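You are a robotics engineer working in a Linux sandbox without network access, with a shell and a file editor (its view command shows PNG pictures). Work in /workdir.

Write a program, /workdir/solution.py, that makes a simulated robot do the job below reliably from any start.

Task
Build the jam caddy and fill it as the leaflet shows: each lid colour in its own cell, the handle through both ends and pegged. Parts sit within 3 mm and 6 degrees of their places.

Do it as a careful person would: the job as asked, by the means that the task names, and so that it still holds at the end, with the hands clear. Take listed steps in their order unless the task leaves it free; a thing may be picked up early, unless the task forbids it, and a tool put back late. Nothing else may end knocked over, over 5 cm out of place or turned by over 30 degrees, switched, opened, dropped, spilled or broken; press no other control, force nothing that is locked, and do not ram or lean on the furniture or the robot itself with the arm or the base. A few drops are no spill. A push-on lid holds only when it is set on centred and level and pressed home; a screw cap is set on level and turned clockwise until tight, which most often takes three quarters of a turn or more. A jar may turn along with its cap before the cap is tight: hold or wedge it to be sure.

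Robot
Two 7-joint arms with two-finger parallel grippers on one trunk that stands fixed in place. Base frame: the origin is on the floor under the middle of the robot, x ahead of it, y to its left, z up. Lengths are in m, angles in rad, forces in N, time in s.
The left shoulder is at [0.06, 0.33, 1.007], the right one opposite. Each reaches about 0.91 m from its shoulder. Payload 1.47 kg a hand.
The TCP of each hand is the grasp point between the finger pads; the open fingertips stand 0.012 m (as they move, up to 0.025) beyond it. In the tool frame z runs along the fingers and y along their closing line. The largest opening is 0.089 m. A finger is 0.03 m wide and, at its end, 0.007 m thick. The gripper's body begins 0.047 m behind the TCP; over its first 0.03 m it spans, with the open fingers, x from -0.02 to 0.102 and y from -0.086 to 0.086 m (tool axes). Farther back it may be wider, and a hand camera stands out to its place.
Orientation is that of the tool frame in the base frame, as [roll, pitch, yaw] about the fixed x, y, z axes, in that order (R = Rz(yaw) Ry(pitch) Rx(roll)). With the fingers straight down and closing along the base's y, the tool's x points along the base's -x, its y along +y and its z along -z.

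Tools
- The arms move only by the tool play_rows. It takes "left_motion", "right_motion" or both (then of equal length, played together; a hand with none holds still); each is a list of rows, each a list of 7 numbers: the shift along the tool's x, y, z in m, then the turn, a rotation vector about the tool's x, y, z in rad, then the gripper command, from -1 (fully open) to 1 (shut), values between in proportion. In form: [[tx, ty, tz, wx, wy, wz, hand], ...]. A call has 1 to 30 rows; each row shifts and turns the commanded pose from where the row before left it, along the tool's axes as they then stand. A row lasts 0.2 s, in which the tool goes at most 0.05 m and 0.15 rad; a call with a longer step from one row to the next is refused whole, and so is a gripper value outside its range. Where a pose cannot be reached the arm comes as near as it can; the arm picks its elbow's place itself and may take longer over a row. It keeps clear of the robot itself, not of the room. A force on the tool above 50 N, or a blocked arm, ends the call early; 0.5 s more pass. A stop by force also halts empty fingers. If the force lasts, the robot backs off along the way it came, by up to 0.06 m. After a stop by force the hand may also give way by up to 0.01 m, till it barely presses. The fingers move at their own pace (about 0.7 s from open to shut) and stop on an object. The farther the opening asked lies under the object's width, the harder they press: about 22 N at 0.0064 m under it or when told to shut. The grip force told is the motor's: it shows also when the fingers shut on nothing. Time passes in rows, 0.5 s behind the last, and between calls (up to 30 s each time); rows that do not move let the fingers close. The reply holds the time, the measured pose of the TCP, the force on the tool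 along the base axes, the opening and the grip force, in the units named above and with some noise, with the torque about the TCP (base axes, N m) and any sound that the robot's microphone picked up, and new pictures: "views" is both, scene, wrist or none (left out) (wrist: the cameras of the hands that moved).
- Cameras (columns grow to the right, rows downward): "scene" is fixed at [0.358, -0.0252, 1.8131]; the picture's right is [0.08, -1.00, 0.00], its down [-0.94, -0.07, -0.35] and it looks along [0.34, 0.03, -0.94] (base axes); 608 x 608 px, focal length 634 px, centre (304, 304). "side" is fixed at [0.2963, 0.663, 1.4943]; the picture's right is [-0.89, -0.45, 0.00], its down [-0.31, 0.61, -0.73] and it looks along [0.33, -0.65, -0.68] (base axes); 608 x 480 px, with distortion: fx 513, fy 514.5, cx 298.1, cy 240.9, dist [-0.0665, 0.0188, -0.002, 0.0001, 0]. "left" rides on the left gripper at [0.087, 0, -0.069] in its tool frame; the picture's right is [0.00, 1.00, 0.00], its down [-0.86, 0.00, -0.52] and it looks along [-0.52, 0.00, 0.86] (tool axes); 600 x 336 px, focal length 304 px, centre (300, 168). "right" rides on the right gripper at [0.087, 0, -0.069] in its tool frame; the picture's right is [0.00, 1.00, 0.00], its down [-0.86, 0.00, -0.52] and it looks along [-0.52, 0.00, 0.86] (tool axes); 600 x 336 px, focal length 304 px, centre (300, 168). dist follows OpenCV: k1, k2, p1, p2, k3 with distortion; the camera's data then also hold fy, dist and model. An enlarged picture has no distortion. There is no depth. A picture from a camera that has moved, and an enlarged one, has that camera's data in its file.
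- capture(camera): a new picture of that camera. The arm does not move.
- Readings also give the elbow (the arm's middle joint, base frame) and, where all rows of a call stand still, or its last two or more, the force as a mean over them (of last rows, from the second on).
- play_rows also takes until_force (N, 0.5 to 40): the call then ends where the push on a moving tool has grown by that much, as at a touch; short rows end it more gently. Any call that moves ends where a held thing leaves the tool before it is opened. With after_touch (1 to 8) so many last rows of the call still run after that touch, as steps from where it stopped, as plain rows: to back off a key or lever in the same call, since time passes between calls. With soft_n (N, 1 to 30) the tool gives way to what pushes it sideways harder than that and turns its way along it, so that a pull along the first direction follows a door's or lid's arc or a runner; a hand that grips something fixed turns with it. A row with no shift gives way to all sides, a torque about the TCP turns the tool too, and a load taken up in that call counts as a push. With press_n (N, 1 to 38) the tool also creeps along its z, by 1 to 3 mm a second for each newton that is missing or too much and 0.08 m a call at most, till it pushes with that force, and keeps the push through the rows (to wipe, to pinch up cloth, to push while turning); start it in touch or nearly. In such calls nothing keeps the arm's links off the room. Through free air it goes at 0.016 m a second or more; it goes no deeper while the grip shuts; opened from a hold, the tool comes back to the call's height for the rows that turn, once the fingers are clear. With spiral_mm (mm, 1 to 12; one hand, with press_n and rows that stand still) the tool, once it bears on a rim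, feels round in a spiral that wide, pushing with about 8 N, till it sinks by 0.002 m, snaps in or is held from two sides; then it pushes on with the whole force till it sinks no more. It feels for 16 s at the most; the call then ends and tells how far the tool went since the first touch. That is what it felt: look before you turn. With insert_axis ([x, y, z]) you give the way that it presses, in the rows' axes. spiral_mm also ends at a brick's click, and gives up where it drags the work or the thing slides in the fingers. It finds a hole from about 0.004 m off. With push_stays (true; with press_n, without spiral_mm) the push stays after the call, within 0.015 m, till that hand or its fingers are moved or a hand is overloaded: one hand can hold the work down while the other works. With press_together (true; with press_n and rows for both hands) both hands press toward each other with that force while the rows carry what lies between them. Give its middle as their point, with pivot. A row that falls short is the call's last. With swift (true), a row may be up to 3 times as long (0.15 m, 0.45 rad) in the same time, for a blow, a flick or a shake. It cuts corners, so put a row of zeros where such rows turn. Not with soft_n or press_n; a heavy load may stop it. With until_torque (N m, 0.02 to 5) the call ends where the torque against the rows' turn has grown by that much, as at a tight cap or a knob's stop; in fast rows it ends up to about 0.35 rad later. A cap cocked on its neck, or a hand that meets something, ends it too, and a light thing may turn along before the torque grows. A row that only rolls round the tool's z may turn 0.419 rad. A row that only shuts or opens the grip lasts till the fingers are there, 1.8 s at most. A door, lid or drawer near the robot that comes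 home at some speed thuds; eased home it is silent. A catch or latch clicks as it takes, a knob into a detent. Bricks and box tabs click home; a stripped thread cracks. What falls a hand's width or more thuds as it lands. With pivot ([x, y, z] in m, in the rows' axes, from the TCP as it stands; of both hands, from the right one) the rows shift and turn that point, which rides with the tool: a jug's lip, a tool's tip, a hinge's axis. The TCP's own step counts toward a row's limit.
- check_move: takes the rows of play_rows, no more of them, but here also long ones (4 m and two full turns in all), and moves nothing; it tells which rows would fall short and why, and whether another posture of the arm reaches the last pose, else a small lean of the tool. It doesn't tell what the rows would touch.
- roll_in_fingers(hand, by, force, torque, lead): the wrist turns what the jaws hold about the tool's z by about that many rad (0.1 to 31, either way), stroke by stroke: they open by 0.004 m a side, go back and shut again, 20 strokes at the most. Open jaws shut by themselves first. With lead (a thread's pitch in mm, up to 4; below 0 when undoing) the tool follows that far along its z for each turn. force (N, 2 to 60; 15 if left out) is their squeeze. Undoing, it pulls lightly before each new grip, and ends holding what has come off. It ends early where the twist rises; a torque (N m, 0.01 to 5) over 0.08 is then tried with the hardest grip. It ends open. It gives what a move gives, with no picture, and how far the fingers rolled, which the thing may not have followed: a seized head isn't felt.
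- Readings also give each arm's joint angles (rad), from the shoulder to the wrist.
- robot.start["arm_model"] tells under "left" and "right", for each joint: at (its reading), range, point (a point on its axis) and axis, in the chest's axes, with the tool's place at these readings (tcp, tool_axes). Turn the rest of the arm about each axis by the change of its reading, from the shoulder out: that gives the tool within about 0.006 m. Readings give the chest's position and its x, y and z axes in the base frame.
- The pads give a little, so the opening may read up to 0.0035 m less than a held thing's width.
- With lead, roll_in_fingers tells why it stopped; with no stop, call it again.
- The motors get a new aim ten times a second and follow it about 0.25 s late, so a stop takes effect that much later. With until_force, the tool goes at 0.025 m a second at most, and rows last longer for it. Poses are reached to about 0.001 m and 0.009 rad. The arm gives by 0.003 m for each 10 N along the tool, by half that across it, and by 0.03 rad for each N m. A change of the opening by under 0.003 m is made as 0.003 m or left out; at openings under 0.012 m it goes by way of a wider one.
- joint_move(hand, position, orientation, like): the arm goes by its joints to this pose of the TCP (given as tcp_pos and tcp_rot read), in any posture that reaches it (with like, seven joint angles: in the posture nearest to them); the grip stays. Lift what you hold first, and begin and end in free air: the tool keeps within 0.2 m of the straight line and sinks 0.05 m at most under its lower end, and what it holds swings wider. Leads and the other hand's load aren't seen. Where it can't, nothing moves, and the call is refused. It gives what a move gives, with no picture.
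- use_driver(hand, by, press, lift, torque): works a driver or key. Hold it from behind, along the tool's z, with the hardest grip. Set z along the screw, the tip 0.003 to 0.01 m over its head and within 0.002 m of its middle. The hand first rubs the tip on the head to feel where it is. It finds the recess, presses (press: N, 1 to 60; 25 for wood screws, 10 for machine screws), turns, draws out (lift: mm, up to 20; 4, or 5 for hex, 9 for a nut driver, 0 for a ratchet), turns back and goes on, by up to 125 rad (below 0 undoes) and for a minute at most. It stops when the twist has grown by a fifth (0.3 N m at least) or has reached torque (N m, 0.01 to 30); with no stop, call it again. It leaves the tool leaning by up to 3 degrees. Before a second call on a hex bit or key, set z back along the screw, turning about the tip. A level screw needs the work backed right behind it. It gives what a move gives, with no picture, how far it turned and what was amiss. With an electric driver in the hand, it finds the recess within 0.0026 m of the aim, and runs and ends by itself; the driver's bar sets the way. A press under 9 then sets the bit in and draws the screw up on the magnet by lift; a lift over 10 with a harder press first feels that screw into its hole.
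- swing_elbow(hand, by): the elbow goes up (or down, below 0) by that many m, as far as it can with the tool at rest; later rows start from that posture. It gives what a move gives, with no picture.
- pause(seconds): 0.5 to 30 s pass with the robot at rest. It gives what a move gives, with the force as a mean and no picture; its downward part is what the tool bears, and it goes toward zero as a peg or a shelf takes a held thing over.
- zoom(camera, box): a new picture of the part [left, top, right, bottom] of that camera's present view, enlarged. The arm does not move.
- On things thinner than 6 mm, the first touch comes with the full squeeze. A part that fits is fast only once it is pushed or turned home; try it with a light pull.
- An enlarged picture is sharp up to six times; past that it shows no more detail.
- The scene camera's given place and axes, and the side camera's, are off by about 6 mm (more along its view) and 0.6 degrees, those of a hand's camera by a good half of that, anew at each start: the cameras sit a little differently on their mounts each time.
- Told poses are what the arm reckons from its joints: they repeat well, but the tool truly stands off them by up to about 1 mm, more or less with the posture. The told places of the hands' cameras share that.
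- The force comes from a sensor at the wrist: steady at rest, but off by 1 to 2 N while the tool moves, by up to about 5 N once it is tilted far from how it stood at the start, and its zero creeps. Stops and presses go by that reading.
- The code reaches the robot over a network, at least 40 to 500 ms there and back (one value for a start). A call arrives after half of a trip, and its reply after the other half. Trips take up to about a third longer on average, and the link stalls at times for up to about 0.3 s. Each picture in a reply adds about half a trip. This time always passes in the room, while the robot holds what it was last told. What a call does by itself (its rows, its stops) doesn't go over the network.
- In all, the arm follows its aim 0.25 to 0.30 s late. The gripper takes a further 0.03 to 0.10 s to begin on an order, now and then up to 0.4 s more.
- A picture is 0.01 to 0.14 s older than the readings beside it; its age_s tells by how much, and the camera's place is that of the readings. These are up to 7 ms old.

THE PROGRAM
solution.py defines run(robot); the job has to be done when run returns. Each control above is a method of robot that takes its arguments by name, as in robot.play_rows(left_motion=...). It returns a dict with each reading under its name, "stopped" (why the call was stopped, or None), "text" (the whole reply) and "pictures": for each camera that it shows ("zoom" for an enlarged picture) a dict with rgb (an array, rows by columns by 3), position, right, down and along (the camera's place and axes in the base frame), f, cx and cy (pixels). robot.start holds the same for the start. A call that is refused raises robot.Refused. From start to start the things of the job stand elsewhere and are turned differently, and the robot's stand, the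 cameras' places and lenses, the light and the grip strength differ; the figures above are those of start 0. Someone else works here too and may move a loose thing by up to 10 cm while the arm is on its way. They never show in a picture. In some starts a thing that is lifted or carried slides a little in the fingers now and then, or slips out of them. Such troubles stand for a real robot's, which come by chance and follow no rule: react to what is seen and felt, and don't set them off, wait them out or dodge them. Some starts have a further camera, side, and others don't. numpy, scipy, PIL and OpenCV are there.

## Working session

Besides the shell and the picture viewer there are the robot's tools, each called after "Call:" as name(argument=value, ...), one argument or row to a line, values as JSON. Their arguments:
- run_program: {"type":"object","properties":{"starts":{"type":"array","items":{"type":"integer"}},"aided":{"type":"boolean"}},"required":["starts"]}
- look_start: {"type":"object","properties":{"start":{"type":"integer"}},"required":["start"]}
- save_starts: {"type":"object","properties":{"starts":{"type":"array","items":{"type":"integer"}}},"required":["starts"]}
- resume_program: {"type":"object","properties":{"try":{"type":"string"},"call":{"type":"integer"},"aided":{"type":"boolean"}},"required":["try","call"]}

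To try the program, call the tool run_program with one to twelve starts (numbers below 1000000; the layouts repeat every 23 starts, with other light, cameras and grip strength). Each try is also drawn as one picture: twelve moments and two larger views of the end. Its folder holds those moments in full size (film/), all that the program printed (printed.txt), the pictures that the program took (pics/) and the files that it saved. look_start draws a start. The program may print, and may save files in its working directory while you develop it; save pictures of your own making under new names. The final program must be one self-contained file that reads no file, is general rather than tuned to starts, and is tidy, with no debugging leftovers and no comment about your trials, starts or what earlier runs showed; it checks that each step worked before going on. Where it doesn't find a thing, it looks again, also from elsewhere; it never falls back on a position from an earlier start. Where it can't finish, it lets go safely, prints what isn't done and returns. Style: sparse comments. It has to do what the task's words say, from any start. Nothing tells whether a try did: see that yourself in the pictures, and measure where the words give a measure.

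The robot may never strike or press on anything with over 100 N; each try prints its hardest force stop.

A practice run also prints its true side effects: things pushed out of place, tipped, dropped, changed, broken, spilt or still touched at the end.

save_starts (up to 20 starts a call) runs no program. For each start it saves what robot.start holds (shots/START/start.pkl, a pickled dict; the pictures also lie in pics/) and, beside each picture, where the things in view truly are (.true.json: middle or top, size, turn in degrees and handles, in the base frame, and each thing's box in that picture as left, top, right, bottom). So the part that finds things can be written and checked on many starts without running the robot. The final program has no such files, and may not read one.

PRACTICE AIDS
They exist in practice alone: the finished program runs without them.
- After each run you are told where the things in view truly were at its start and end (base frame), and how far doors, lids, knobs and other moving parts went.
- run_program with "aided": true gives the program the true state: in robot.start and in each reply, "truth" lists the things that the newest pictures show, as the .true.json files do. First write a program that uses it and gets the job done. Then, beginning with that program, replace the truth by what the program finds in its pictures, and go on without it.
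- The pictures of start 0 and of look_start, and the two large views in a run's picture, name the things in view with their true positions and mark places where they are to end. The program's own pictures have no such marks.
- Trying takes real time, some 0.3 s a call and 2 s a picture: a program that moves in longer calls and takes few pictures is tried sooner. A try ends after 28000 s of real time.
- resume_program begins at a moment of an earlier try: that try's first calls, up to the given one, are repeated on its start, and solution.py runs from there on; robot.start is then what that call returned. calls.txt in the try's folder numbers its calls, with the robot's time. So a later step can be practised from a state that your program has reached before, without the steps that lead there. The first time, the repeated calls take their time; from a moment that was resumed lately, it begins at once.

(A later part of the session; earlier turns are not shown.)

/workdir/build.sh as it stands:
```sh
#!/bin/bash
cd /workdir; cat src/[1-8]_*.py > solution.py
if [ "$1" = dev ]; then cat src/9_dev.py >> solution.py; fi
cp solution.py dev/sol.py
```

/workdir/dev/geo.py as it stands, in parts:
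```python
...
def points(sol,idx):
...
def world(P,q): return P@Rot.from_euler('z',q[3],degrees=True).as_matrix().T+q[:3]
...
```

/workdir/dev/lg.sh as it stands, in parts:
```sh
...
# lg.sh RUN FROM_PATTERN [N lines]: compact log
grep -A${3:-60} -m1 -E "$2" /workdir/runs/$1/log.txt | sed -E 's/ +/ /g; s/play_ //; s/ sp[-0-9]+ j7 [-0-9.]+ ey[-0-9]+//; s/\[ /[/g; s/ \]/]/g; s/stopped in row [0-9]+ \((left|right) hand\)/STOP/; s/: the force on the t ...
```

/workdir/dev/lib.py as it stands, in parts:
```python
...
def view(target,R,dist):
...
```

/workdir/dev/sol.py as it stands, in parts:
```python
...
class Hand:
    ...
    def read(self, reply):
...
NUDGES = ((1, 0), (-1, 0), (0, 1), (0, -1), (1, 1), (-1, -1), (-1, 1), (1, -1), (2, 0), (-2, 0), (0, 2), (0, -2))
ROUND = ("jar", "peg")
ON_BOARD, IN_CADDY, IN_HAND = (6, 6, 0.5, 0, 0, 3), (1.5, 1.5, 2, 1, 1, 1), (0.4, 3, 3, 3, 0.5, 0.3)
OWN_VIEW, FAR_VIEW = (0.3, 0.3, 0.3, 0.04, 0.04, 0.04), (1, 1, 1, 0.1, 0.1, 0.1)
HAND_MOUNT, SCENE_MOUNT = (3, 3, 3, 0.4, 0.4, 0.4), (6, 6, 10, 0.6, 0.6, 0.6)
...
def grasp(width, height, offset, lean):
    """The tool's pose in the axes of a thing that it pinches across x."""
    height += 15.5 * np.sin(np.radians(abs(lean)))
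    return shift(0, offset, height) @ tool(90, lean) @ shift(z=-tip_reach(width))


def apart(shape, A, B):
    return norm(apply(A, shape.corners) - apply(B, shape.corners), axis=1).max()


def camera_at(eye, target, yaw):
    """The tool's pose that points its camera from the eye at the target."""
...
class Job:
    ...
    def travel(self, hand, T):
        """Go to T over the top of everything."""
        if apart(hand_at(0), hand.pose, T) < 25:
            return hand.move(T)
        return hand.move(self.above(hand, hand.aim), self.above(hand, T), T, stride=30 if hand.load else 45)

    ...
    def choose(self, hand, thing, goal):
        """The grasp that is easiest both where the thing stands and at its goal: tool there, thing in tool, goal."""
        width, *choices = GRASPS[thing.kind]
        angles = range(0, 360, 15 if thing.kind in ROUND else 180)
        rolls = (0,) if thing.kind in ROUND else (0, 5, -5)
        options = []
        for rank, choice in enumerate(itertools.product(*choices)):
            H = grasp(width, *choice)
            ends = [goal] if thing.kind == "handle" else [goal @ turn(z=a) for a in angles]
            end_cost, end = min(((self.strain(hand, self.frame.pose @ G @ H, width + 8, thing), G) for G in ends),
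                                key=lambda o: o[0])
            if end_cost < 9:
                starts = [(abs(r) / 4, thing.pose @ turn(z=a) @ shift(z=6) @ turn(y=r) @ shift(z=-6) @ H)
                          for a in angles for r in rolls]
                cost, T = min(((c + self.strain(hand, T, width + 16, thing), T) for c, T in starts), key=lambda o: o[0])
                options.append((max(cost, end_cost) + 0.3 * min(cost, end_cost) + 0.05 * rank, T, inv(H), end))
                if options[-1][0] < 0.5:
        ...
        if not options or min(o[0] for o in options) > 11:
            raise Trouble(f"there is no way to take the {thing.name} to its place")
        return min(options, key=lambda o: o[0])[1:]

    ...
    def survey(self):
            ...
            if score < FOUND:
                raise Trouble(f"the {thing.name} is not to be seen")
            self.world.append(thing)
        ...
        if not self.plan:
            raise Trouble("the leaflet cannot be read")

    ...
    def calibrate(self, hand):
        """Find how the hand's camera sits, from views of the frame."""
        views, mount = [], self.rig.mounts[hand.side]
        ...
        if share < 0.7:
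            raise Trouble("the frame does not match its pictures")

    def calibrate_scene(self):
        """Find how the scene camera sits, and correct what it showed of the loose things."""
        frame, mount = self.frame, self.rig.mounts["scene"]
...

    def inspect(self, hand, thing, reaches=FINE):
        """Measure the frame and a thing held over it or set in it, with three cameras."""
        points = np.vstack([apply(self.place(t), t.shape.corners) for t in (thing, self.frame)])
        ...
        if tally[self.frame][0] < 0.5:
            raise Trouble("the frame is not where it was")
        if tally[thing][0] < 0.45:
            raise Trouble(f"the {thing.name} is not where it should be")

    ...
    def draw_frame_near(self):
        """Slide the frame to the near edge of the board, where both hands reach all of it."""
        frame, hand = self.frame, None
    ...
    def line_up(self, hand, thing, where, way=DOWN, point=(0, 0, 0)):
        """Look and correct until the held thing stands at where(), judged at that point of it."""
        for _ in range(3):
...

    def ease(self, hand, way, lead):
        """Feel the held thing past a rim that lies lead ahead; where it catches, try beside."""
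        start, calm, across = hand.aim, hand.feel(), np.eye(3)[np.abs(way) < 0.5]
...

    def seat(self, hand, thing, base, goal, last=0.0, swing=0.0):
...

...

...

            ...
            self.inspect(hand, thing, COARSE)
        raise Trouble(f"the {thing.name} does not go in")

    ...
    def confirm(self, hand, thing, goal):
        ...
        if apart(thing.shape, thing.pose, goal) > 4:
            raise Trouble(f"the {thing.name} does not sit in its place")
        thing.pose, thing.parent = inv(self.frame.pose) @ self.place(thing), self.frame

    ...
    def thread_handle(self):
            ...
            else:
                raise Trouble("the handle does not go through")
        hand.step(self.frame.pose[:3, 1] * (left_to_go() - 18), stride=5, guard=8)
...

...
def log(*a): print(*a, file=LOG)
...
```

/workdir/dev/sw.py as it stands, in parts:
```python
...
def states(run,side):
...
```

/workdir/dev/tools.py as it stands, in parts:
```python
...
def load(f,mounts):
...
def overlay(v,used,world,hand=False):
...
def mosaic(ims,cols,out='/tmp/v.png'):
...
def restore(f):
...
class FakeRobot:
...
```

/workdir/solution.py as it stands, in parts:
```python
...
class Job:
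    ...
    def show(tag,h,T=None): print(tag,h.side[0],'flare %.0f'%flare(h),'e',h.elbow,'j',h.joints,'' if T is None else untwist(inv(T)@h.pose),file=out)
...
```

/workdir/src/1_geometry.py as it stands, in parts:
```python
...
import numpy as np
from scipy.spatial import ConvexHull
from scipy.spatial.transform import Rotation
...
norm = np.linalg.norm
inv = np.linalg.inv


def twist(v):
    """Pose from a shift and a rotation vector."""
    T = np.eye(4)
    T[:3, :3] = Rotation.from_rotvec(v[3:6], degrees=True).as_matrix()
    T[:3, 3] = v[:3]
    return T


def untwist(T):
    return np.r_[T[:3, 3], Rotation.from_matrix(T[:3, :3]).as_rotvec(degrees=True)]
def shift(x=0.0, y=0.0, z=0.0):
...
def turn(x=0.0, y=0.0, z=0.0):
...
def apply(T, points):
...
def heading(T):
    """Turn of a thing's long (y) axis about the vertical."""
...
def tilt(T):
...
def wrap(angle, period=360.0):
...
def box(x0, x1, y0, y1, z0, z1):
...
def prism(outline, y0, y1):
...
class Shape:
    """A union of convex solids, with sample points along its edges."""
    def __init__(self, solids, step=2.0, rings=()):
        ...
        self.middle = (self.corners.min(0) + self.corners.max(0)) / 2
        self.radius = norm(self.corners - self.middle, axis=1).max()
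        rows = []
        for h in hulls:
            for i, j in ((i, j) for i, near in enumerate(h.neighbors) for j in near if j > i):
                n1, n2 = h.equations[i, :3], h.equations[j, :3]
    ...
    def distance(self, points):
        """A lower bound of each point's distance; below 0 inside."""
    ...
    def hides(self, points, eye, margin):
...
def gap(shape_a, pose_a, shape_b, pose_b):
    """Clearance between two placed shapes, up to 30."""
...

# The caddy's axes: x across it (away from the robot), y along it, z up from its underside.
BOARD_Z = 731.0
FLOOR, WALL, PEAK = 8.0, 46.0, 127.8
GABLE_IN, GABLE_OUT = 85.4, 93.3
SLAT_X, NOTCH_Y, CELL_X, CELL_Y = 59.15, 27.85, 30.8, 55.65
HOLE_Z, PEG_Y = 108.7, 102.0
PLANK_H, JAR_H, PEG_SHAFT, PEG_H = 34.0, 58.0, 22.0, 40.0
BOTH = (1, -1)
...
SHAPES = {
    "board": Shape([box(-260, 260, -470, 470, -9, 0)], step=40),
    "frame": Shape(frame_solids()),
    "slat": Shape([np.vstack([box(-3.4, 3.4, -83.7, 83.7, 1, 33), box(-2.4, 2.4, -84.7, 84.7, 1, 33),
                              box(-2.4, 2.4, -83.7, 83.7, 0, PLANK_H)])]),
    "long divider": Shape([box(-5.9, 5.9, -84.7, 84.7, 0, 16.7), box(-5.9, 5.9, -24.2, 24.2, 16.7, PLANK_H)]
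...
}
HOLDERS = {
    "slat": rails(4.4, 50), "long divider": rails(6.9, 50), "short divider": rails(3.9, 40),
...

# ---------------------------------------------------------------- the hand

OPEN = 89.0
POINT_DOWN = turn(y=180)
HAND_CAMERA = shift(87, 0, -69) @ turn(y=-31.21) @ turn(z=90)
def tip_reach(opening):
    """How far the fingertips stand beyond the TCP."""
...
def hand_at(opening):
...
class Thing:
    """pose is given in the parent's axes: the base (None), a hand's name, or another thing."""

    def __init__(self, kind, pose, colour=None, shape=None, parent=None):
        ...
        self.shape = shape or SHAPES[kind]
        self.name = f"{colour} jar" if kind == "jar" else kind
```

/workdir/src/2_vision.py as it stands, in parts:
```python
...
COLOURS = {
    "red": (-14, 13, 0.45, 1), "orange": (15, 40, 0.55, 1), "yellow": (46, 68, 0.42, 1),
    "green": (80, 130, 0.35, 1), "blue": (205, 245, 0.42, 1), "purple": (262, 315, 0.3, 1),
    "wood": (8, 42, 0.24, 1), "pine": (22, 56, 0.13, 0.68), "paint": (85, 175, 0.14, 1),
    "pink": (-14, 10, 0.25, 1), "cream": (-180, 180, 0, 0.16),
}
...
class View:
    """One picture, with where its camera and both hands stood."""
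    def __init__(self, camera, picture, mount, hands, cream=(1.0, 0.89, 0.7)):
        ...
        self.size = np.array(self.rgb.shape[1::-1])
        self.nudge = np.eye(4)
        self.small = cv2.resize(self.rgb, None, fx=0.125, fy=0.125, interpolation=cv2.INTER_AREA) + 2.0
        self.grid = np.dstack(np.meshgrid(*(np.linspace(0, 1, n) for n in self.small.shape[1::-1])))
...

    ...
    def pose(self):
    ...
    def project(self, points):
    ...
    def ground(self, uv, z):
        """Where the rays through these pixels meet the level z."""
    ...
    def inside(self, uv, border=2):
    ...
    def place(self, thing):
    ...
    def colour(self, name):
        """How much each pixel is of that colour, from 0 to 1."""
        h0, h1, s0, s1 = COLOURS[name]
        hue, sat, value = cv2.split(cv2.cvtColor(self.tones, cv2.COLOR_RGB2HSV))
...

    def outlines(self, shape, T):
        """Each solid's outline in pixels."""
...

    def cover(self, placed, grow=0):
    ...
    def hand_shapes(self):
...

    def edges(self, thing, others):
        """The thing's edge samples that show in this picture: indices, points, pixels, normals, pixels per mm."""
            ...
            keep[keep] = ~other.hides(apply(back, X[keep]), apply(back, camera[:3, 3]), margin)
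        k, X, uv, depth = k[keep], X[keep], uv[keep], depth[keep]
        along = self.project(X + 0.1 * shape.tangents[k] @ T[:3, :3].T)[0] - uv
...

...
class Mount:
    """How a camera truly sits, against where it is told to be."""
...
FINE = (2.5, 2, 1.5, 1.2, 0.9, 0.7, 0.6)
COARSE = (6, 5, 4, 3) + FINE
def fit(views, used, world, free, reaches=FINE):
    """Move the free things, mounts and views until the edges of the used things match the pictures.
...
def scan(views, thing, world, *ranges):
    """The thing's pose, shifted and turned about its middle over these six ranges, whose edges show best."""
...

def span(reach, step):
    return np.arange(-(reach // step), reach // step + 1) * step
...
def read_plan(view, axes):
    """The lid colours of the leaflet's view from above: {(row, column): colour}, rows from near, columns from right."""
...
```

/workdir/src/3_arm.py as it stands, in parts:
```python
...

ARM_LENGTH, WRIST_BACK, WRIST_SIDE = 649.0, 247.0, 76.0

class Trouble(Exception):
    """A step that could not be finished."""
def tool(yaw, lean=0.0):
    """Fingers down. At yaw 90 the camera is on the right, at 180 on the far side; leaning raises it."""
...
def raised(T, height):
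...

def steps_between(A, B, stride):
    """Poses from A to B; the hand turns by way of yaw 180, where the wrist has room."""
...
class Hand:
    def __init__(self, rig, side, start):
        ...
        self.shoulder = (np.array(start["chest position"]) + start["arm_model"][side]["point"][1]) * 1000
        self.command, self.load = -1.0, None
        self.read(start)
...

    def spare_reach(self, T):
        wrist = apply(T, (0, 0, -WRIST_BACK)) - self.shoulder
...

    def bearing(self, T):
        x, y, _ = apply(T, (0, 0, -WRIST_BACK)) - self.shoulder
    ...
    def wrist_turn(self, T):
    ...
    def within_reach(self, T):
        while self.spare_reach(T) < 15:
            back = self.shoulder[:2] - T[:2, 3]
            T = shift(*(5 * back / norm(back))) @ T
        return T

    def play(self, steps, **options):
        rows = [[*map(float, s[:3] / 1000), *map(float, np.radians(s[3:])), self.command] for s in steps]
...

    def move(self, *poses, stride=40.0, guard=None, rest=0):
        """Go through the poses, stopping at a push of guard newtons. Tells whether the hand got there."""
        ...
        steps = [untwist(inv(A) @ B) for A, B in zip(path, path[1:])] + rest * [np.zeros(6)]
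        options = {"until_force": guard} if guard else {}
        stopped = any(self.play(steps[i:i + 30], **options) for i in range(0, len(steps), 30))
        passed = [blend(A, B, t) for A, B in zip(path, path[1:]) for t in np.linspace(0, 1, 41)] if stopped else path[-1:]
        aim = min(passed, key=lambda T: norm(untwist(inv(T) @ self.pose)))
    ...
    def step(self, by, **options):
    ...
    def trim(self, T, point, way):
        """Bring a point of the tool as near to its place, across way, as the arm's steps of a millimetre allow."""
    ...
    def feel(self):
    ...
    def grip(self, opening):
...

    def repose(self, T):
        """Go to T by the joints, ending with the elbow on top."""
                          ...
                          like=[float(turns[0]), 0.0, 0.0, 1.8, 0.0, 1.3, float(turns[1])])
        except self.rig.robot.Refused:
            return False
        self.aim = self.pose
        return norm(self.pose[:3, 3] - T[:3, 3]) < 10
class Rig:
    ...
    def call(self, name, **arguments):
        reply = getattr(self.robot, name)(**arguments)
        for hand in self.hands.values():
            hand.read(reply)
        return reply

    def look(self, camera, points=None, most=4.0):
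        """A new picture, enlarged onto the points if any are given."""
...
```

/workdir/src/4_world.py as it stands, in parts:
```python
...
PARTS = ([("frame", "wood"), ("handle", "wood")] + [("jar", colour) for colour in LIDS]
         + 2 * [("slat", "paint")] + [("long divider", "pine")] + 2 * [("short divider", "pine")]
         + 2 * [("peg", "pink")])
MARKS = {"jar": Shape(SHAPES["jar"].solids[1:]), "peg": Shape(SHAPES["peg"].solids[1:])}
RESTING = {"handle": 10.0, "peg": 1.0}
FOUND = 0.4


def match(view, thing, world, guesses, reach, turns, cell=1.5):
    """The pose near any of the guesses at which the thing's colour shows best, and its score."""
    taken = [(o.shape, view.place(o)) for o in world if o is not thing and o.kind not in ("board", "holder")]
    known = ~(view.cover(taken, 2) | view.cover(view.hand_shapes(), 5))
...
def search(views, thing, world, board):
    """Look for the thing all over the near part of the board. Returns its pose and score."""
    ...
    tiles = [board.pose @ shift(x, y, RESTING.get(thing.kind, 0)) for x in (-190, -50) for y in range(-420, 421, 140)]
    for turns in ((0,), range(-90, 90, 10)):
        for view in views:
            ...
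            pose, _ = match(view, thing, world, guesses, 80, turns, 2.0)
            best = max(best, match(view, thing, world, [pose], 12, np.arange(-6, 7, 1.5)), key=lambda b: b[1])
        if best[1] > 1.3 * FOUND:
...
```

```bash
cd /workdir
python - <<'E'
s=open('src/2_vision.py').read()
old=s[s.index("    def edges(self, thing, others):"):s.index("        k, X, uv, depth = k[keep]")]
new='''    def unhidden(self, X, thing, others):
        """Which of the thing's points are in the picture, with nothing else in front."""
        uv, depth = self.project(X)
        keep, eye = self.inside(uv, 5) & (depth > 30), self.pose[:3, 3]
        blockers = [(o.shape, self.place(o), -0.2 if o.parent is thing else 0.6) for o in others if o is not thing]
        for other, placed, margin in blockers + [(s, p, 1.2) for s, p in self.hand_shapes()]:
            back = inv(placed)
            keep[keep] = ~other.hides(apply(back, X[keep]), apply(back, eye), margin)
        return keep

    def tint(self, thing, others):
        """How much each visible sample of the thing has its colour."""
        X = apply(self.place(thing), MARKS.get(thing.kind, thing.shape).core)
        column, row = self.project(X[self.unhidden(X, thing, others)])[0].round().astype(int).T
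        return self.colour(thing.colour)[row, column]

    def edges(self, thing, others):
        """The thing's edge samples that show: indices, points, pixels, normals, pixels per mm and weights."""
        shape, T = thing.shape, self.place(thing)
        eye = apply(inv(T), self.pose[:3, 3])
        rays = eye - shape.points
        rays /= norm(rays, axis=1)[:, None]
        a, b = (rays * shape.n1).sum(1), (rays * shape.n2).sum(1)
        outline = a * b < 0
        k = np.flatnonzero((outline | (shape.sharp & (a > 0.1) & (b > 0.1)))
                           & (np.abs((rays * shape.tangents).sum(1)) < 0.96))
        k = k[~shape.hides(shape.points[k], eye, -0.2)]
        X = apply(T, shape.points[k])
        uv, depth = self.project(X)
        keep = self.unhidden(X, thing, others) & (X[:, 2] > BOARD_Z + 2.5)
'''
s=s.replace(old,new)
s=s.replace('''        self.nudge = np.eye(4)
        self.small''','''        self.nudge, self.maps = np.eye(4), {}
        self.small''')
old=s[s.index('        h0, h1, s0, s1 = COLOURS[name]'):s.index("    def outlines(")]
new='''        if name not in self.maps:
            h0, h1, s0, s1 = COLOURS[name]
            hue, sat, value = cv2.split(cv2.cvtColor(self.tones, cv2.COLOR_RGB2HSV))
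            off = np.abs(wrap(hue - (h0 + h1) / 2)) - (h1 - h0) / 2
            if name == "pine":
                sat = sat + 0.15 * np.log(value)
            self.maps[name] = (np.clip(1 - off / 6, 0, 1) * np.clip(0.5 + (sat - s0) / (0.8 * s0 + 1e-6), 0, 1)
                               * np.clip(1 - (sat - s1) / 0.1, 0, 1) * np.clip(value / 0.05 - 1, 0, 1))
        return self.maps[name]

'''
s=s.replace(old,new)
open('src/2_vision.py','w').write(s)
s=open('src/1_geometry.py').read()
s=s.replace('''        self.radius = norm(self.corners - self.middle, axis=1).max()
''','''        self.radius = norm(self.corners - self.middle, axis=1).max()
        core = self.middle + np.random.default_rng(0).uniform(-0.45, 0.45, (300, 3)) * np.ptp(self.corners, axis=0)
        self.core = core[self.distance(core) < 0][:150]
''')
s=s.replace('''HOLDERS = {''','''MARKS = {"jar": Shape(SHAPES["jar"].solids[1:]), "peg": Shape(SHAPES["peg"].solids[1:])}
HOLDERS = {''')
open('src/1_geometry.py','w').write(s)
s=open('src/4_world.py').read()
s=s.replace('''MARKS = {"jar": Shape(SHAPES["jar"].solids[1:]), "peg": Shape(SHAPES["peg"].solids[1:])}
''','')
open('src/4_world.py','w').write(s)
E
./build.sh dev; cd dev; cat > t23.py <<'E'
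from sw import *
import glob,sol,collections
raw=sol._fit
def bend(T,sign):
    S=np.array([60,330*sign,1007.]); w=apply(T,(0,0,-247))-S; al=w@T[:3,2]
    out=w-al*T[:3,2]; w=w-76*out/norm(out); d=min(norm(w),648)
    p=np.arcsin(w[2]/norm(w))-np.arccos((d*d+351.2**2-297.7**2)/(2*d*351.2))-np.radians(12.7)
    f=np.r_[np.cos(p)*w[:2]/norm(w[:2]),np.sin(p)]
    return np.arccos(f@T[:3,2])
e=np.array([(bend(T,1),j[5]) for n,T,e,j in states('014_start8','left')]); print(e[np.argsort(e[:,1])][::6].T)
res=collections.defaultdict(list)
for f in sorted(glob.glob('/workdir/runs/014_start*/sight*.pkl')):
    V,U,W,_,_=restore(f); t=U[0]; v=V[0]; b=t.pose
    if t.kind=='peg': t.colour='pink'
    for o in W:
        if o.kind=='holder' and len(o.shape.solids)==1: o.shape=HOLDERS['peg']
    out=[]
    for s in (b,match(v,t,W,[b],30,np.arange(-6,7,2),1.0)[0]):
        t.pose=s; sh,n=raw(V,U,W,{t:ON_BOARD},COARSE)[t]; out.append((sh,n,v.tint(t,W).mean(),t.pose))
    d=apart(t.shape,out[0][3],out[1][3])
    if d>2: print(f[-24:],t.name,*['%.2f/%d/%.2f'%o[:3] for o in out],'d %.0f'%d)
    res[t.kind].append(max(out,key=lambda o:o[0])[:3])
for k,r in res.items(): r=np.array(r); print(k,'min',r.min(0),'med',np.median(r,0))
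E
python t23.py
```

```text
[[ 0.31  0.67  0.71  0.83  0.94  0.91  1.03  1.21]
 [-0.26  0.65  0.73  0.84  0.9   0.95  1.05  1.22]]
/014_start2/sight111.pkl yellow jar 0.16/119/0.66 0.85/144/0.96 d 14
/014_start4/sight005.pkl frame 0.21/797/1.00 0.89/782/0.92 d 16
/014_start4/sight049.pkl short divider 0.41/79/0.72 0.79/76/0.93 d 15
/014_start5/sight016.pkl slat 0.86/106/0.91 0.99/86/0.99 d 21
/014_start5/sight027.pkl slat 0.60/174/0.04 1.00/88/0.99 d 23
/014_start5/sight038.pkl long divider 0.62/138/0.58 0.90/131/0.69 d 30
/014_start5/sight052.pkl short divider 0.78/79/0.82 0.94/79/0.84 d 25
/014_start5/sight063.pkl short divider 0.43/79/0.10 1.00/66/0.72 d 25
/014_start5/sight074.pkl purple jar 0.21/120/0.61 0.83/118/0.85 d 17
/014_start5/sight085.pkl orange jar 0.25/120/0.66 0.51/120/0.59 d 14
/014_start5/sight096.pkl red jar 0.13/119/0.45 0.21/118/0.74 d 15
/014_start5/sight107.pkl yellow jar 0.24/118/0.77 0.71/119/0.82 d 22
/014_start5/sight118.pkl blue jar 0.03/73/0.45 0.80/119/0.93 d 24
/014_start5/sight129.pkl green jar 0.19/80/0.48 0.76/119/0.77 d 21
/014_start5/sight140.pkl handle 0.63/144/0.93 1.00/116/1.00 d 29
/014_start7/sight005.pkl frame 0.33/734/1.00 0.75/788/0.98 d 9
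/014_start7/sight049.pkl short divider 0.85/79/0.75 0.70/67/0.86 d 21
/014_start7/sight050.pkl short divider 0.75/79/0.88 0.97/79/0.94 d 11
/014_start9/sight059.pkl short divider 0.63/79/0.46 0.33/79/0.68 d 7
frame min [  0.75 714.     0.92] med [  0.89 741.     1.  ]
slat min [ 0.79 86.    0.96] med [  0.91 174.     0.99]
long divider min [  0.9  131.     0.53] med [  0.93 199.     0.68]
short divider min [ 0.63 66.    0.39] med [ 0.94 79.    0.82]
jar min [ 0.21 69.    0.59] med [  0.8  118.     0.92]
handle min [  0.76 116.     1.  ] med [  0.97 136.     1.  ]
peg min [ 0.96 24.    0.97] med [ 1.   24.    0.99]
```

```bash
cd /workdir/dev; cat > t24.py <<'E'
from tools import *
import sol
raw=sol._fit; ims=[]
for f in ('4/sight049','7/sight049','9/sight059','5/sight096','5/sight085','8/sight049'):
    V,U,W,_,_=restore(f'/workdir/runs/014_start{f}.pkl'); t=U[0]; v=V[0]
    if t.kind=='jar': t.pose=match(v,t,W,[t.pose],30,np.arange(-6,7,2),1.0)[0]
    raw(V,U,W,{t:ON_BOARD},COARSE)
    ims.append(cv2.resize(overlay(v,U,W)[:260,170:430],None,fx=2,fy=2,interpolation=cv2.INTER_CUBIC))
mosaic(ims,3)
E
python t24.py
```

```text
(no output)
```

View /tmp/v.png

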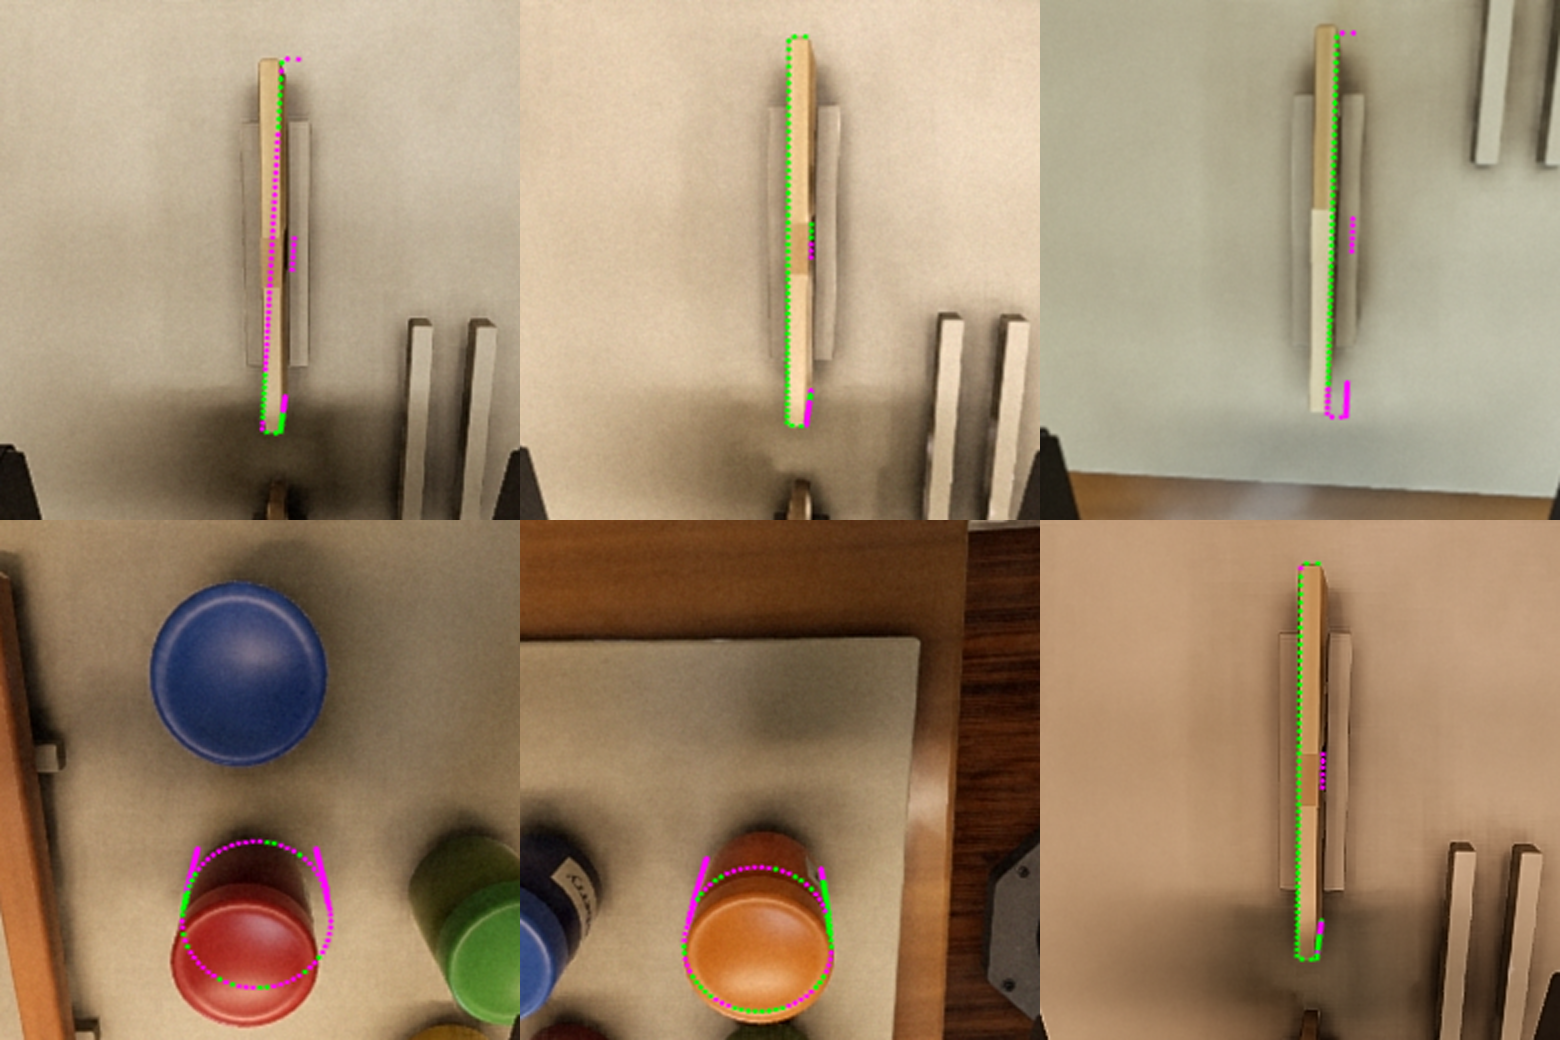

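```bash
cd /workdir && python - <<'E'
s=open('src/2_vision.py').read()
s=s.replace('''def span(reach, step):''','''def settle(views, thing, world, starts, spread):
    """Fit one thing from each start and keep the best. Returns the shares of its edges and colour that show."""
    results = []
    for thing.pose, reaches in starts:
        share, count = fit(views, [thing], world, {thing: spread}, reaches)[thing]
        tint = np.concatenate([view.tint(thing, world) for view in views])
        results.append((share * count / (count + 2), tint.sum() / (len(tint) + 2), thing.pose))
    share, tint, thing.pose = max(results, key=lambda r: r[0] + 0.3 * r[1])
    return share, tint


def span(reach, step):''')
open('src/2_vision.py','w').write(s)
E
./build.sh dev; cd dev; cat > t25.py <<'E'
from tools import *
import glob,sol,collections,time
sol.fit=sol._fit
rng=np.random.default_rng(1)
def sight(view,thing,W,reach):
    before=thing.pose
    turns = span(6,2) if reach<50 else span(90,5)
    pose, score = match(view, thing, W, [before], reach, turns, 1.0 if reach < 50 else 2.0)
    starts=[]
    for thing.pose in (before,pose):
        starts.append((scan([view],thing,W,span(9,1),span(18,1.5),0,0,0,0 if thing.kind in ROUND else span(4,1)),FINE))
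    return settle([view],thing,W,starts+[(pose,COARSE)],ON_BOARD)
res=collections.defaultdict(list); t0=time.time()
for f in sorted(glob.glob('/workdir/runs/014_start[124789]/sight*.pkl')):
    V,U,W,_,_=restore(f); t=U[0]; v=V[0]; b=t.pose
    if t.kind=='peg': t.colour='pink'
    for o in W:
        if o.kind=='holder' and len(o.shape.solids)==1: o.shape=HOLDERS['peg']
    out=[]
    for k in range(3):
        t.pose=b@twist(np.r_[rng.normal(0,5,2),0,0,0,rng.normal(0,1.5)]*(k>0))
        out.append((*sight(v,t,W,30),t.pose))
    d=max(norm((o[2]-out[0][2])[:3,3]) for o in out); m=norm((b-out[0][2])[:3,3])
    if d>1 or m>5 or out[0][0]<.7: print(f[-24:],t.name,*['%.2f/%.2f'%o[:2] for o in out],'spread %.1f moved %.1f'%(d,m))
    res[t.kind].append(out[0][:2])
for k,r in res.items(): r=np.array(r); print(k,len(r),'min',r.min(0),'med',np.median(r,0))
print(time.time()-t0)
E
python t25.py
```

```text
/014_start1/sight005.pkl frame 0.92/0.62 0.92/0.62 0.92/0.62 spread 0.0 moved 6.2
/014_start1/sight016.pkl slat 0.92/0.97 0.85/0.97 0.93/0.98 spread 1.8 moved 3.1
/014_start1/sight089.pkl red jar 0.93/0.97 0.94/0.97 0.92/0.97 spread 0.0 moved 8.6
/014_start2/sight005.pkl frame 0.87/0.64 0.88/0.64 0.87/0.64 spread 0.0 moved 7.4
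/014_start2/sight016.pkl slat 0.95/0.99 0.95/0.99 0.95/0.99 spread 0.0 moved 5.8
/014_start2/sight049.pkl short divider 0.96/0.38 0.95/0.39 0.96/0.38 spread 0.0 moved 5.2
/014_start2/sight085.pkl orange jar 0.71/0.79 0.74/0.79 0.67/0.79 spread 1.2 moved 4.5
/014_start2/sight111.pkl yellow jar 0.84/0.95 0.86/0.95 0.79/0.95 spread 0.2 moved 18.8
/014_start4/sight005.pkl frame 0.88/0.61 0.88/0.61 0.88/0.61 spread 0.0 moved 19.6
/014_start4/sight049.pkl short divider 0.78/0.91 0.78/0.91 0.78/0.89 spread 7.2 moved 4.7
/014_start7/sight005.pkl frame 0.76/0.66 0.76/0.66 0.76/0.66 spread 0.0 moved 8.9
/014_start7/sight050.pkl short divider 0.95/0.93 0.95/0.93 0.95/0.93 spread 0.0 moved 21.2
/014_start7/sight071.pkl purple jar 0.68/0.97 0.70/0.97 0.71/0.97 spread 0.2 moved 3.0
/014_start7/sight111.pkl blue jar 0.69/0.85 0.70/0.85 0.70/0.85 spread 0.1 moved 4.4
/014_start8/sight005.pkl frame 0.93/0.67 0.93/0.67 0.93/0.67 spread 0.0 moved 5.7
/014_start9/sight005.pkl frame 0.85/0.67 0.86/0.67 0.85/0.67 spread 0.0 moved 6.2
/014_start9/sight016.pkl slat 0.78/0.95 0.78/0.95 0.78/0.95 spread 0.0 moved 11.0
/014_start9/sight026.pkl slat 0.79/0.98 0.82/0.98 0.82/0.98 spread 0.0 moved 6.8
frame 12 min [0.76 0.61] med [0.88 0.67]
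slat 12 min [0.78 0.95] med [0.92 0.97]
long divider 6 min [0.91 0.53] med [0.93 0.66]
short divider 13 min [0.78 0.38] med [0.9  0.81]
jar 26 min [0.68 0.63] med [0.81 0.94]
handle 4 min [0.75 0.97] med [0.95 0.97]
peg 3 min [0.88 0.96] med [0.92 0.97]
76.61752152442932
```

```bash
cd /workdir/dev; python - <<'E'
from tools import *
import json
st=FakeRobot(0).start; print(np.degrees(st['arm_model']['left']['range']).round(0).tolist())
v=View('scene',st['pictures']['scene'],Mount(),{})
a,b=v.ground([(208,232),(428,248)],731); print(a,b,norm(a-b))
for z in (950,980,1000,1020): c,d=v.ground([(193,72),(460,90)],z); print(z,c,d,norm(c-d))
E
grep -m3 -o "stopped.*blocked.*" ../runs/014_start7/texts.txt | cut -c1-400;  grep -m2 -o "stopped.*left the tool.*" ../runs/013_start3/texts.txt ../runs/013_start3/log.txt| cut -c1-400; grep -h -v -E "^(left|right)_|^chest|^#[0-9]+|^$|^stopped" ../runs/014_start[17]/texts.txt | sed -E 's/[-0-9.]+/N/g' | sort | uniq -c | sort -rn | head -8 | cut -c1-300
```

```text
[[-175.0, 175.0], [-116.0, 118.0], [-175.0, 175.0], [-3.0, 181.0], [-175.0, 175.0], [-95.0, 178.0], [-175.0, 175.0]]
[885.73 198.43 731.  ] [ 885.14 -218.29  731.  ] 416.7180750364879
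950 [1073.19  217.3   950.  ] [1071.64 -228.85  950.  ] 446.15357821736177
980 [1048.33  208.87  980.  ] [1046.84 -221.78  980.  ] 430.6459807819303
1000 [1031.76  203.25 1000.  ] [1030.3  -217.06 1000.  ] 420.3075824916428
1020 [1015.19  197.63 1020.  ] [1013.76 -212.34 1020.  ] 409.9691842013551
stopped in row 6 (right hand): the arm was blocked; the commanded pose is now the measured one
stopped in row 2 (right hand): the arm was blocked (forearm on something outside); the commanded pose is now the measured one
stopped in row 1 (right hand): the arm was blocked; the commanded pose is now the measured one
../runs/013_start3/texts.txt:stopped in row 10 (left hand): the held thing left the tool; the commanded pose is now the measured one
../runs/013_start3/log.txt:stopped in row 10 (left hand): the held thing left the tool; the commanded  heard: thud 
    350 right joints allow a turn about the tool's z of: [N, N]
    239 left joints allow a turn about the tool's z of: [N, N]
     74 the right forearm leant on something, up to N N
     74 stops so far: N
     73 hardest press of base, trunk or arm so far: N N
```

```bash
cd /workdir && cp -r src /tmp/src_ctx3 && python - <<'E'
s=open('src/3_arm.py').read()
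s=s.replace("ARM_LENGTH, WRIST_BACK, WRIST_SIDE = 649.0, 247.0, 76.0","UPPER_ARM, FOREARM, WRIST_BACK, WRIST_SIDE = 297.7, 351.2, 247.0, 76.0")
s=s.replace('''def steps_between(''','''def withdrawn(T, distance):
    """The tool drawn back as straight up as its pads allow."""
    way = UP - T[2, 1] * T[:3, 1]
    return shift(*(distance * way / norm(way))) @ T


def camera_at(eye, target, yaw):
    """The tool's pose that points its camera from the eye at the target."""
    along = unit(target - eye)
    right = turn(z=yaw)[:3, 1]
    right = unit(right - along * (right @ along))
    T = shift(*eye)
    T[:3, :3] = np.c_[right, np.cross(along, right), along]
    return T @ inv(HAND_CAMERA)


def steps_between(''')
old=s[s.index("    def spare_reach("):s.index("    def bearing(")]
new='''    def wrist(self, T):
        """From the shoulder to the end of the forearm."""
        back = apply(T, (0, 0, -WRIST_BACK)) - self.shoulder
        return back - WRIST_SIDE * unit(back - T[:3, 2] * (back @ T[:3, 2]))

    def spare_reach(self, T):
        return UPPER_ARM + FOREARM - norm(self.wrist(T))

    def wrist_bend(self, T):
        """The angle from the forearm to the tool, with the elbow on top. Near 0 the arm flails."""
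        wrist = self.wrist(T)
        length = norm(wrist)
        corner = np.arccos(np.clip((length ** 2 + FOREARM ** 2 - UPPER_ARM ** 2) / (2 * length * FOREARM), -1, 1))
        pitch = np.arcsin(wrist[2] / length) - corner - 0.22
        return np.degrees(np.arccos(np.r_[np.cos(pitch) * unit(wrist[:2]), np.sin(pitch)] @ T[:3, 2]))

'''
s=s.replace(old,new)
s=s.replace('''            back = self.shoulder[:2] - T[:2, 3]
            T = shift(*(5 * back / norm(back))) @ T
''','''            T = shift(*(5 * unit(self.shoulder[:2] - T[:2, 3]))) @ T if T[0, 3] > 300 else raised(T, -5)
''')
old=s[s.index("    def play("):s.index("    def move(")]
new='''    def play(self, steps, guard=None):
        """Play rows. Tells whether they ended at a touch."""
        rows = [[*map(float, s[:3] / 1000), *map(float, np.radians(s[3:])), self.command] for s in steps]
        options = {f"{self.side}_motion": rows} | ({"until_force": guard} if guard else {})
        stopped = self.rig.call("play_rows", **options)["stopped"] or ""
        if self.load and ("left the tool" in stopped or self.opening < self.width / 2):
            self.aim, thing, self.load = self.pose, self.load, None
            raise Trouble(f"the {thing.name} has slipped from the fingers")
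        if "blocked" in stopped or (stopped and not guard and "left the tool" not in stopped):
            self.aim = self.pose
            raise Trouble(f"the {self.side} arm has met something")
        return bool(stopped)

'''
s=s.replace(old,new)
s=s.replace('''        options = {"until_force": guard} if guard else {}
        stopped = any(self.play(steps[i:i + 30], **options) for i in range(0, len(steps), 30))
''','''        stopped = any(self.play(steps[i:i + 30], guard) for i in range(0, len(steps), 30))
''')
s=s.replace("self.command, self.load = -1.0, None","self.command, self.load, self.width = -1.0, None, 0.0")
s=s.replace('''    def repose(self, T):''','''    def pinch(self, width):
        """Shut the fingers. Tells whether something of that width is between them; if not, they open again."""
        before = self.opening
        self.grip(0)
        if max(-3.5, -width / 2) < self.opening - width < 2:
            return True
        self.grip(before)
        return False

    def hold(self, thing, pose):
        thing.parent, thing.pose, self.load, self.width = self.side, pose, thing, self.opening

    def tuck(self):
        """Raise an elbow that has drifted outward."""
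        outward = self.sign * unit(np.cross(UP, self.wrist(self.pose)))
        if (self.elbow - self.shoulder) @ outward > 50:
            self.rig.call("swing_elbow", hand=self.side, by=0.1)

    def repose(self, T):''')
s=s.replace('''        except self.rig.robot.Refused:
            return False
''','''        except Trouble:
            return False
''')
s=s.replace('''        reply = getattr(self.robot, name)(**arguments)
''','''        try:
            reply = getattr(self.robot, name)(**arguments)
        except self.robot.Refused as refusal:
            raise Trouble(f"a call was refused ({refusal})") from refusal
''')
open('src/3_arm.py','w').write(s)

s=open('src/1_geometry.py').read()
s=s.replace('''inv = np.linalg.inv

''','''inv = np.linalg.inv
UP = np.array([0.0, 0.0, 1.0])


def unit(v):
    return v / max(norm(v), 1e-9)


def span(reach, step):
    return np.arange(-(reach // step), reach // step + 1) * step

''',1)
s=s.replace('''# The caddy's axes''','''def apart(shape, A, B):
    return norm(apply(A, shape.corners) - apply(B, shape.corners), axis=1).max()


# The caddy's axes''')
s=s.replace('''MARKS = {"jar"''','''ROUND = ("jar", "peg")
# What bears a round thing's colour: the lid, the head.
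MARKS = {"jar"''')
s=s.replace('''
# ---------------------------------------------------------------- the hand
''','''# The standing leaflet and the wall on the right, in the board's axes.
SURROUNDINGS = Shape([prism([(75, 0), (220, 275), (230, 0)], -215, 215), box(-500, 300, -560, -520, 0, 700)], step=40)

# ---------------------------------------------------------------- the hand
''')
s=s.replace('''        self.name = f"{colour} jar" if kind == "jar" else kind
''','''        self.name = f"{colour} jar" if kind == "jar" else kind
        self.base = self.goal = None
''')
s=s.replace('''    """pose is given in the parent's axes: the base (None), a hand's name, or another thing."""''','''    """pose is in the axes of parent (the robot if None, a hand's name, another thing); goal in those of base."""''')
open('src/1_geometry.py','w').write(s)

s=open('src/2_vision.py').read()
s=s.replace('''def span(reach, step):
    return np.arange(-(reach // step), reach // step + 1) * step


''','')
open('src/2_vision.py','w').write(s)

s=open('src/4_world.py').read()
s=s.rstrip()+'''


def sight(view, thing, world, reach=0):
    """Fix a loose thing's pose from one picture, if it shows within reach of where it was."""
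    before = thing.pose
    standing = tilt(before) < 0.5 and before[2, 3] < BOARD_Z + 11
    starts = [(before, COARSE[2:])]
    if reach and standing:
        turns, cell = (span(6, 2), 1.0) if reach < 50 else (span(90, 5), 2.0)
        seen, _ = match(view, thing, world, [before], reach, turns, cell)
        for thing.pose in (before, seen):
            turns = 0 if thing.kind in ROUND else span(4, 1)
            starts.append((scan([view], thing, world, span(10, 1), span(18, 1.5), 0, 0, 0, turns), FINE))
        starts.append((seen, COARSE))
    share, tint = settle([view], thing, world, starts, ON_BOARD if standing else 6 * (0.7,))
    if share > (0.6 if reach and standing else 0.45) and (tint > 0.25 or thing.kind == "frame"):
        return True
    thing.pose = before
    return False


def carve(views, thing, world, centre):
    """The largest body of points near the centre that have the thing's colour in the pictures and are nothing else."""
    grid = np.stack(np.meshgrid(centre[0] + span(150, 3), centre[1] + span(150, 3), BOARD_Z + np.arange(2, 135, 3)), -1)
    votes = seen = 0
    for view in views:
        uv, depth = view.project(grid)
        column, row = np.moveaxis(uv.round().clip(0, view.size - 1).astype(int), -1, 0)
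        known = view.inside(uv) & (depth > 30) & ~view.cover(view.hand_shapes(), 4)[row, column]
        votes, seen = votes + known * view.colour(thing.colour)[row, column], seen + known
    like = votes / np.maximum(seen, len(views) - 1)
    for other in world:
        if other is not thing and other.kind not in ("board", "holder"):
            live = like > 0.4
            like[live] *= other.shape.distance(apply(inv(views[0].place(other)), grid[live])) > 5
    labels, count = ndimage.label(like > max(0.4, 0.7 * like.max()), np.ones((3, 3, 3)))
    return grid[labels == 1 + np.bincount(labels.ravel())[1:].argmax()] if count else grid[:0, 0, 0]


def recognise(views, thing, world, body):
    """Fit the thing, in any attitude, to a body of points of its colour. Tells whether it matches."""
    centre, mark = body.mean(0), MARKS.get(thing.kind, thing.shape)
    if thing.kind in ROUND:
        attitudes = [np.eye(4), turn(x=180)] + [turn(z=a) @ turn(x=b) for a in range(0, 360, 30) for b in (45, 90)]
    else:
        length = np.linalg.svd(body - centre, full_matrices=False)[2][0]
        along = turn(z=np.degrees(np.arctan2(-length[0], length[1]))) @ turn(x=np.degrees(np.arcsin(length[2])))
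        attitudes = [along @ turn(y=a) for a in range(0, 360, 30)]
    starts = [(thing.pose, COARSE)]
    for T in attitudes:
        thing.pose = shift(*centre) @ T @ shift(*-mark.middle)
        thing.pose = raised(thing.pose, max(0.0, BOARD_Z - apply(thing.pose, thing.shape.corners)[:, 2].min()))
        starts.append((scan(views, thing, world, span(12, 2), span(15, 2.5), span(15, 2), 0, 0, 0), COARSE))
    share, tint = settle(views, thing, world, starts, (10, 10, 10, 15, 15, 15))
    if thing.kind in ("slat", "handle") and tilt(thing.pose) > 90:
        thing.pose = thing.pose @ shift(*mark.middle) @ turn(y=180) @ shift(*-mark.middle)
    return share > 0.5 and tint > 0.3


'''
s=s.replace('''FOUND = 0.4
''','''FOUND = 0.4
# How far a pose may be off, for the fits.
ON_BOARD, IN_CADDY, IN_HAND = (6, 6, 0.5, 0, 0, 3), (1.5, 1.5, 2, 1, 1, 1), (0.4, 3, 3, 3, 0.5, 0.3)
OWN_VIEW, FAR_VIEW = (0.3, 0.3, 0.3, 0.04, 0.04, 0.04), (1, 1, 1, 0.1, 0.1, 0.1)
HAND_MOUNT, SCENE_MOUNT = (3, 3, 3, 0.4, 0.4, 0.4), (6, 6, 10, 0.6, 0.6, 0.6)
''')
s=s.replace("range(-90, 90, 10)","span(90, 10)").replace("np.arange(-6, 7, 1.5)","span(6, 1.5)")
open('src/4_world.py','w').write(s)
s=open('src/1_geometry.py').read()
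s=s.replace("from scipy.spatial import ConvexHull","from scipy import ndimage\nfrom scipy.spatial import ConvexHull")
open('src/1_geometry.py','w').write(s)
E
cat > src/5_job.py <<'E'
# ---------------------------------------------------------------- grasps

# Width between the pads, then the choices: fingertip height, offset along the thing, lean of the hand.
GRASPS = {
    "slat": (6.8, (15,), (0,), (25, 20, 15, 30)),
    "long divider": (11.8, (15,), (0, -8), (20, 15, 25)),
    "short divider": (5.8, (15,), (31, 27, 35), (20, 15, 25)),
    "jar": (45.0, (43, 46, 48), (0,), (10, 0, 20)),
    "handle": (16.0, (-2, 2), (95,), (10, 0, 20)),
    "peg": (14.0, (24, 26), (0, 6), (20, 10, 30)),
}
TOP, FLANK, BOTTOM = 0, 1, 2


def grasp(width, height, offset, lean):
    """The tool's pose in the axes of a thing that it pinches across x."""
    height += 15.5 * np.sin(np.radians(abs(lean)))
    return shift(0, offset, height) @ tool(90, lean) @ shift(z=-tip_reach(width))


def grasps(kind, side):
    """The width and the tool's pose, in the thing's axes, of each grasp from that side of it."""
    if side == TOP:
        width, *choices = GRASPS[kind]
        return [(width, grasp(width, *choice)) for choice in itertools.product(*choices)]
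    if kind in ROUND:
        width, height, depth = (46.0, 19, 10) if kind == "jar" else (6.0, 3, 3)
        return [(width, shift(z=height) @ tool(90, s * 90 * side) @ shift(z=depth - tip_reach(width))) for s in BOTH]
    thick, length, high = np.ptp(SHAPES[kind].corners, axis=0)
    width, depth = (high, thick) if side == FLANK else (thick, high)
    return [(width, shift(z=high / 2) @ turn(y=s * 90 * side) @ grasp(width, max(1 - depth / 2, -8), offset, lean))
            for offset in (length / 2 - 17, 17 - length / 2, 0) for lean in (0, 10) for s in BOTH]


def spins(kind):
    """The turns that leave a thing looking the same."""
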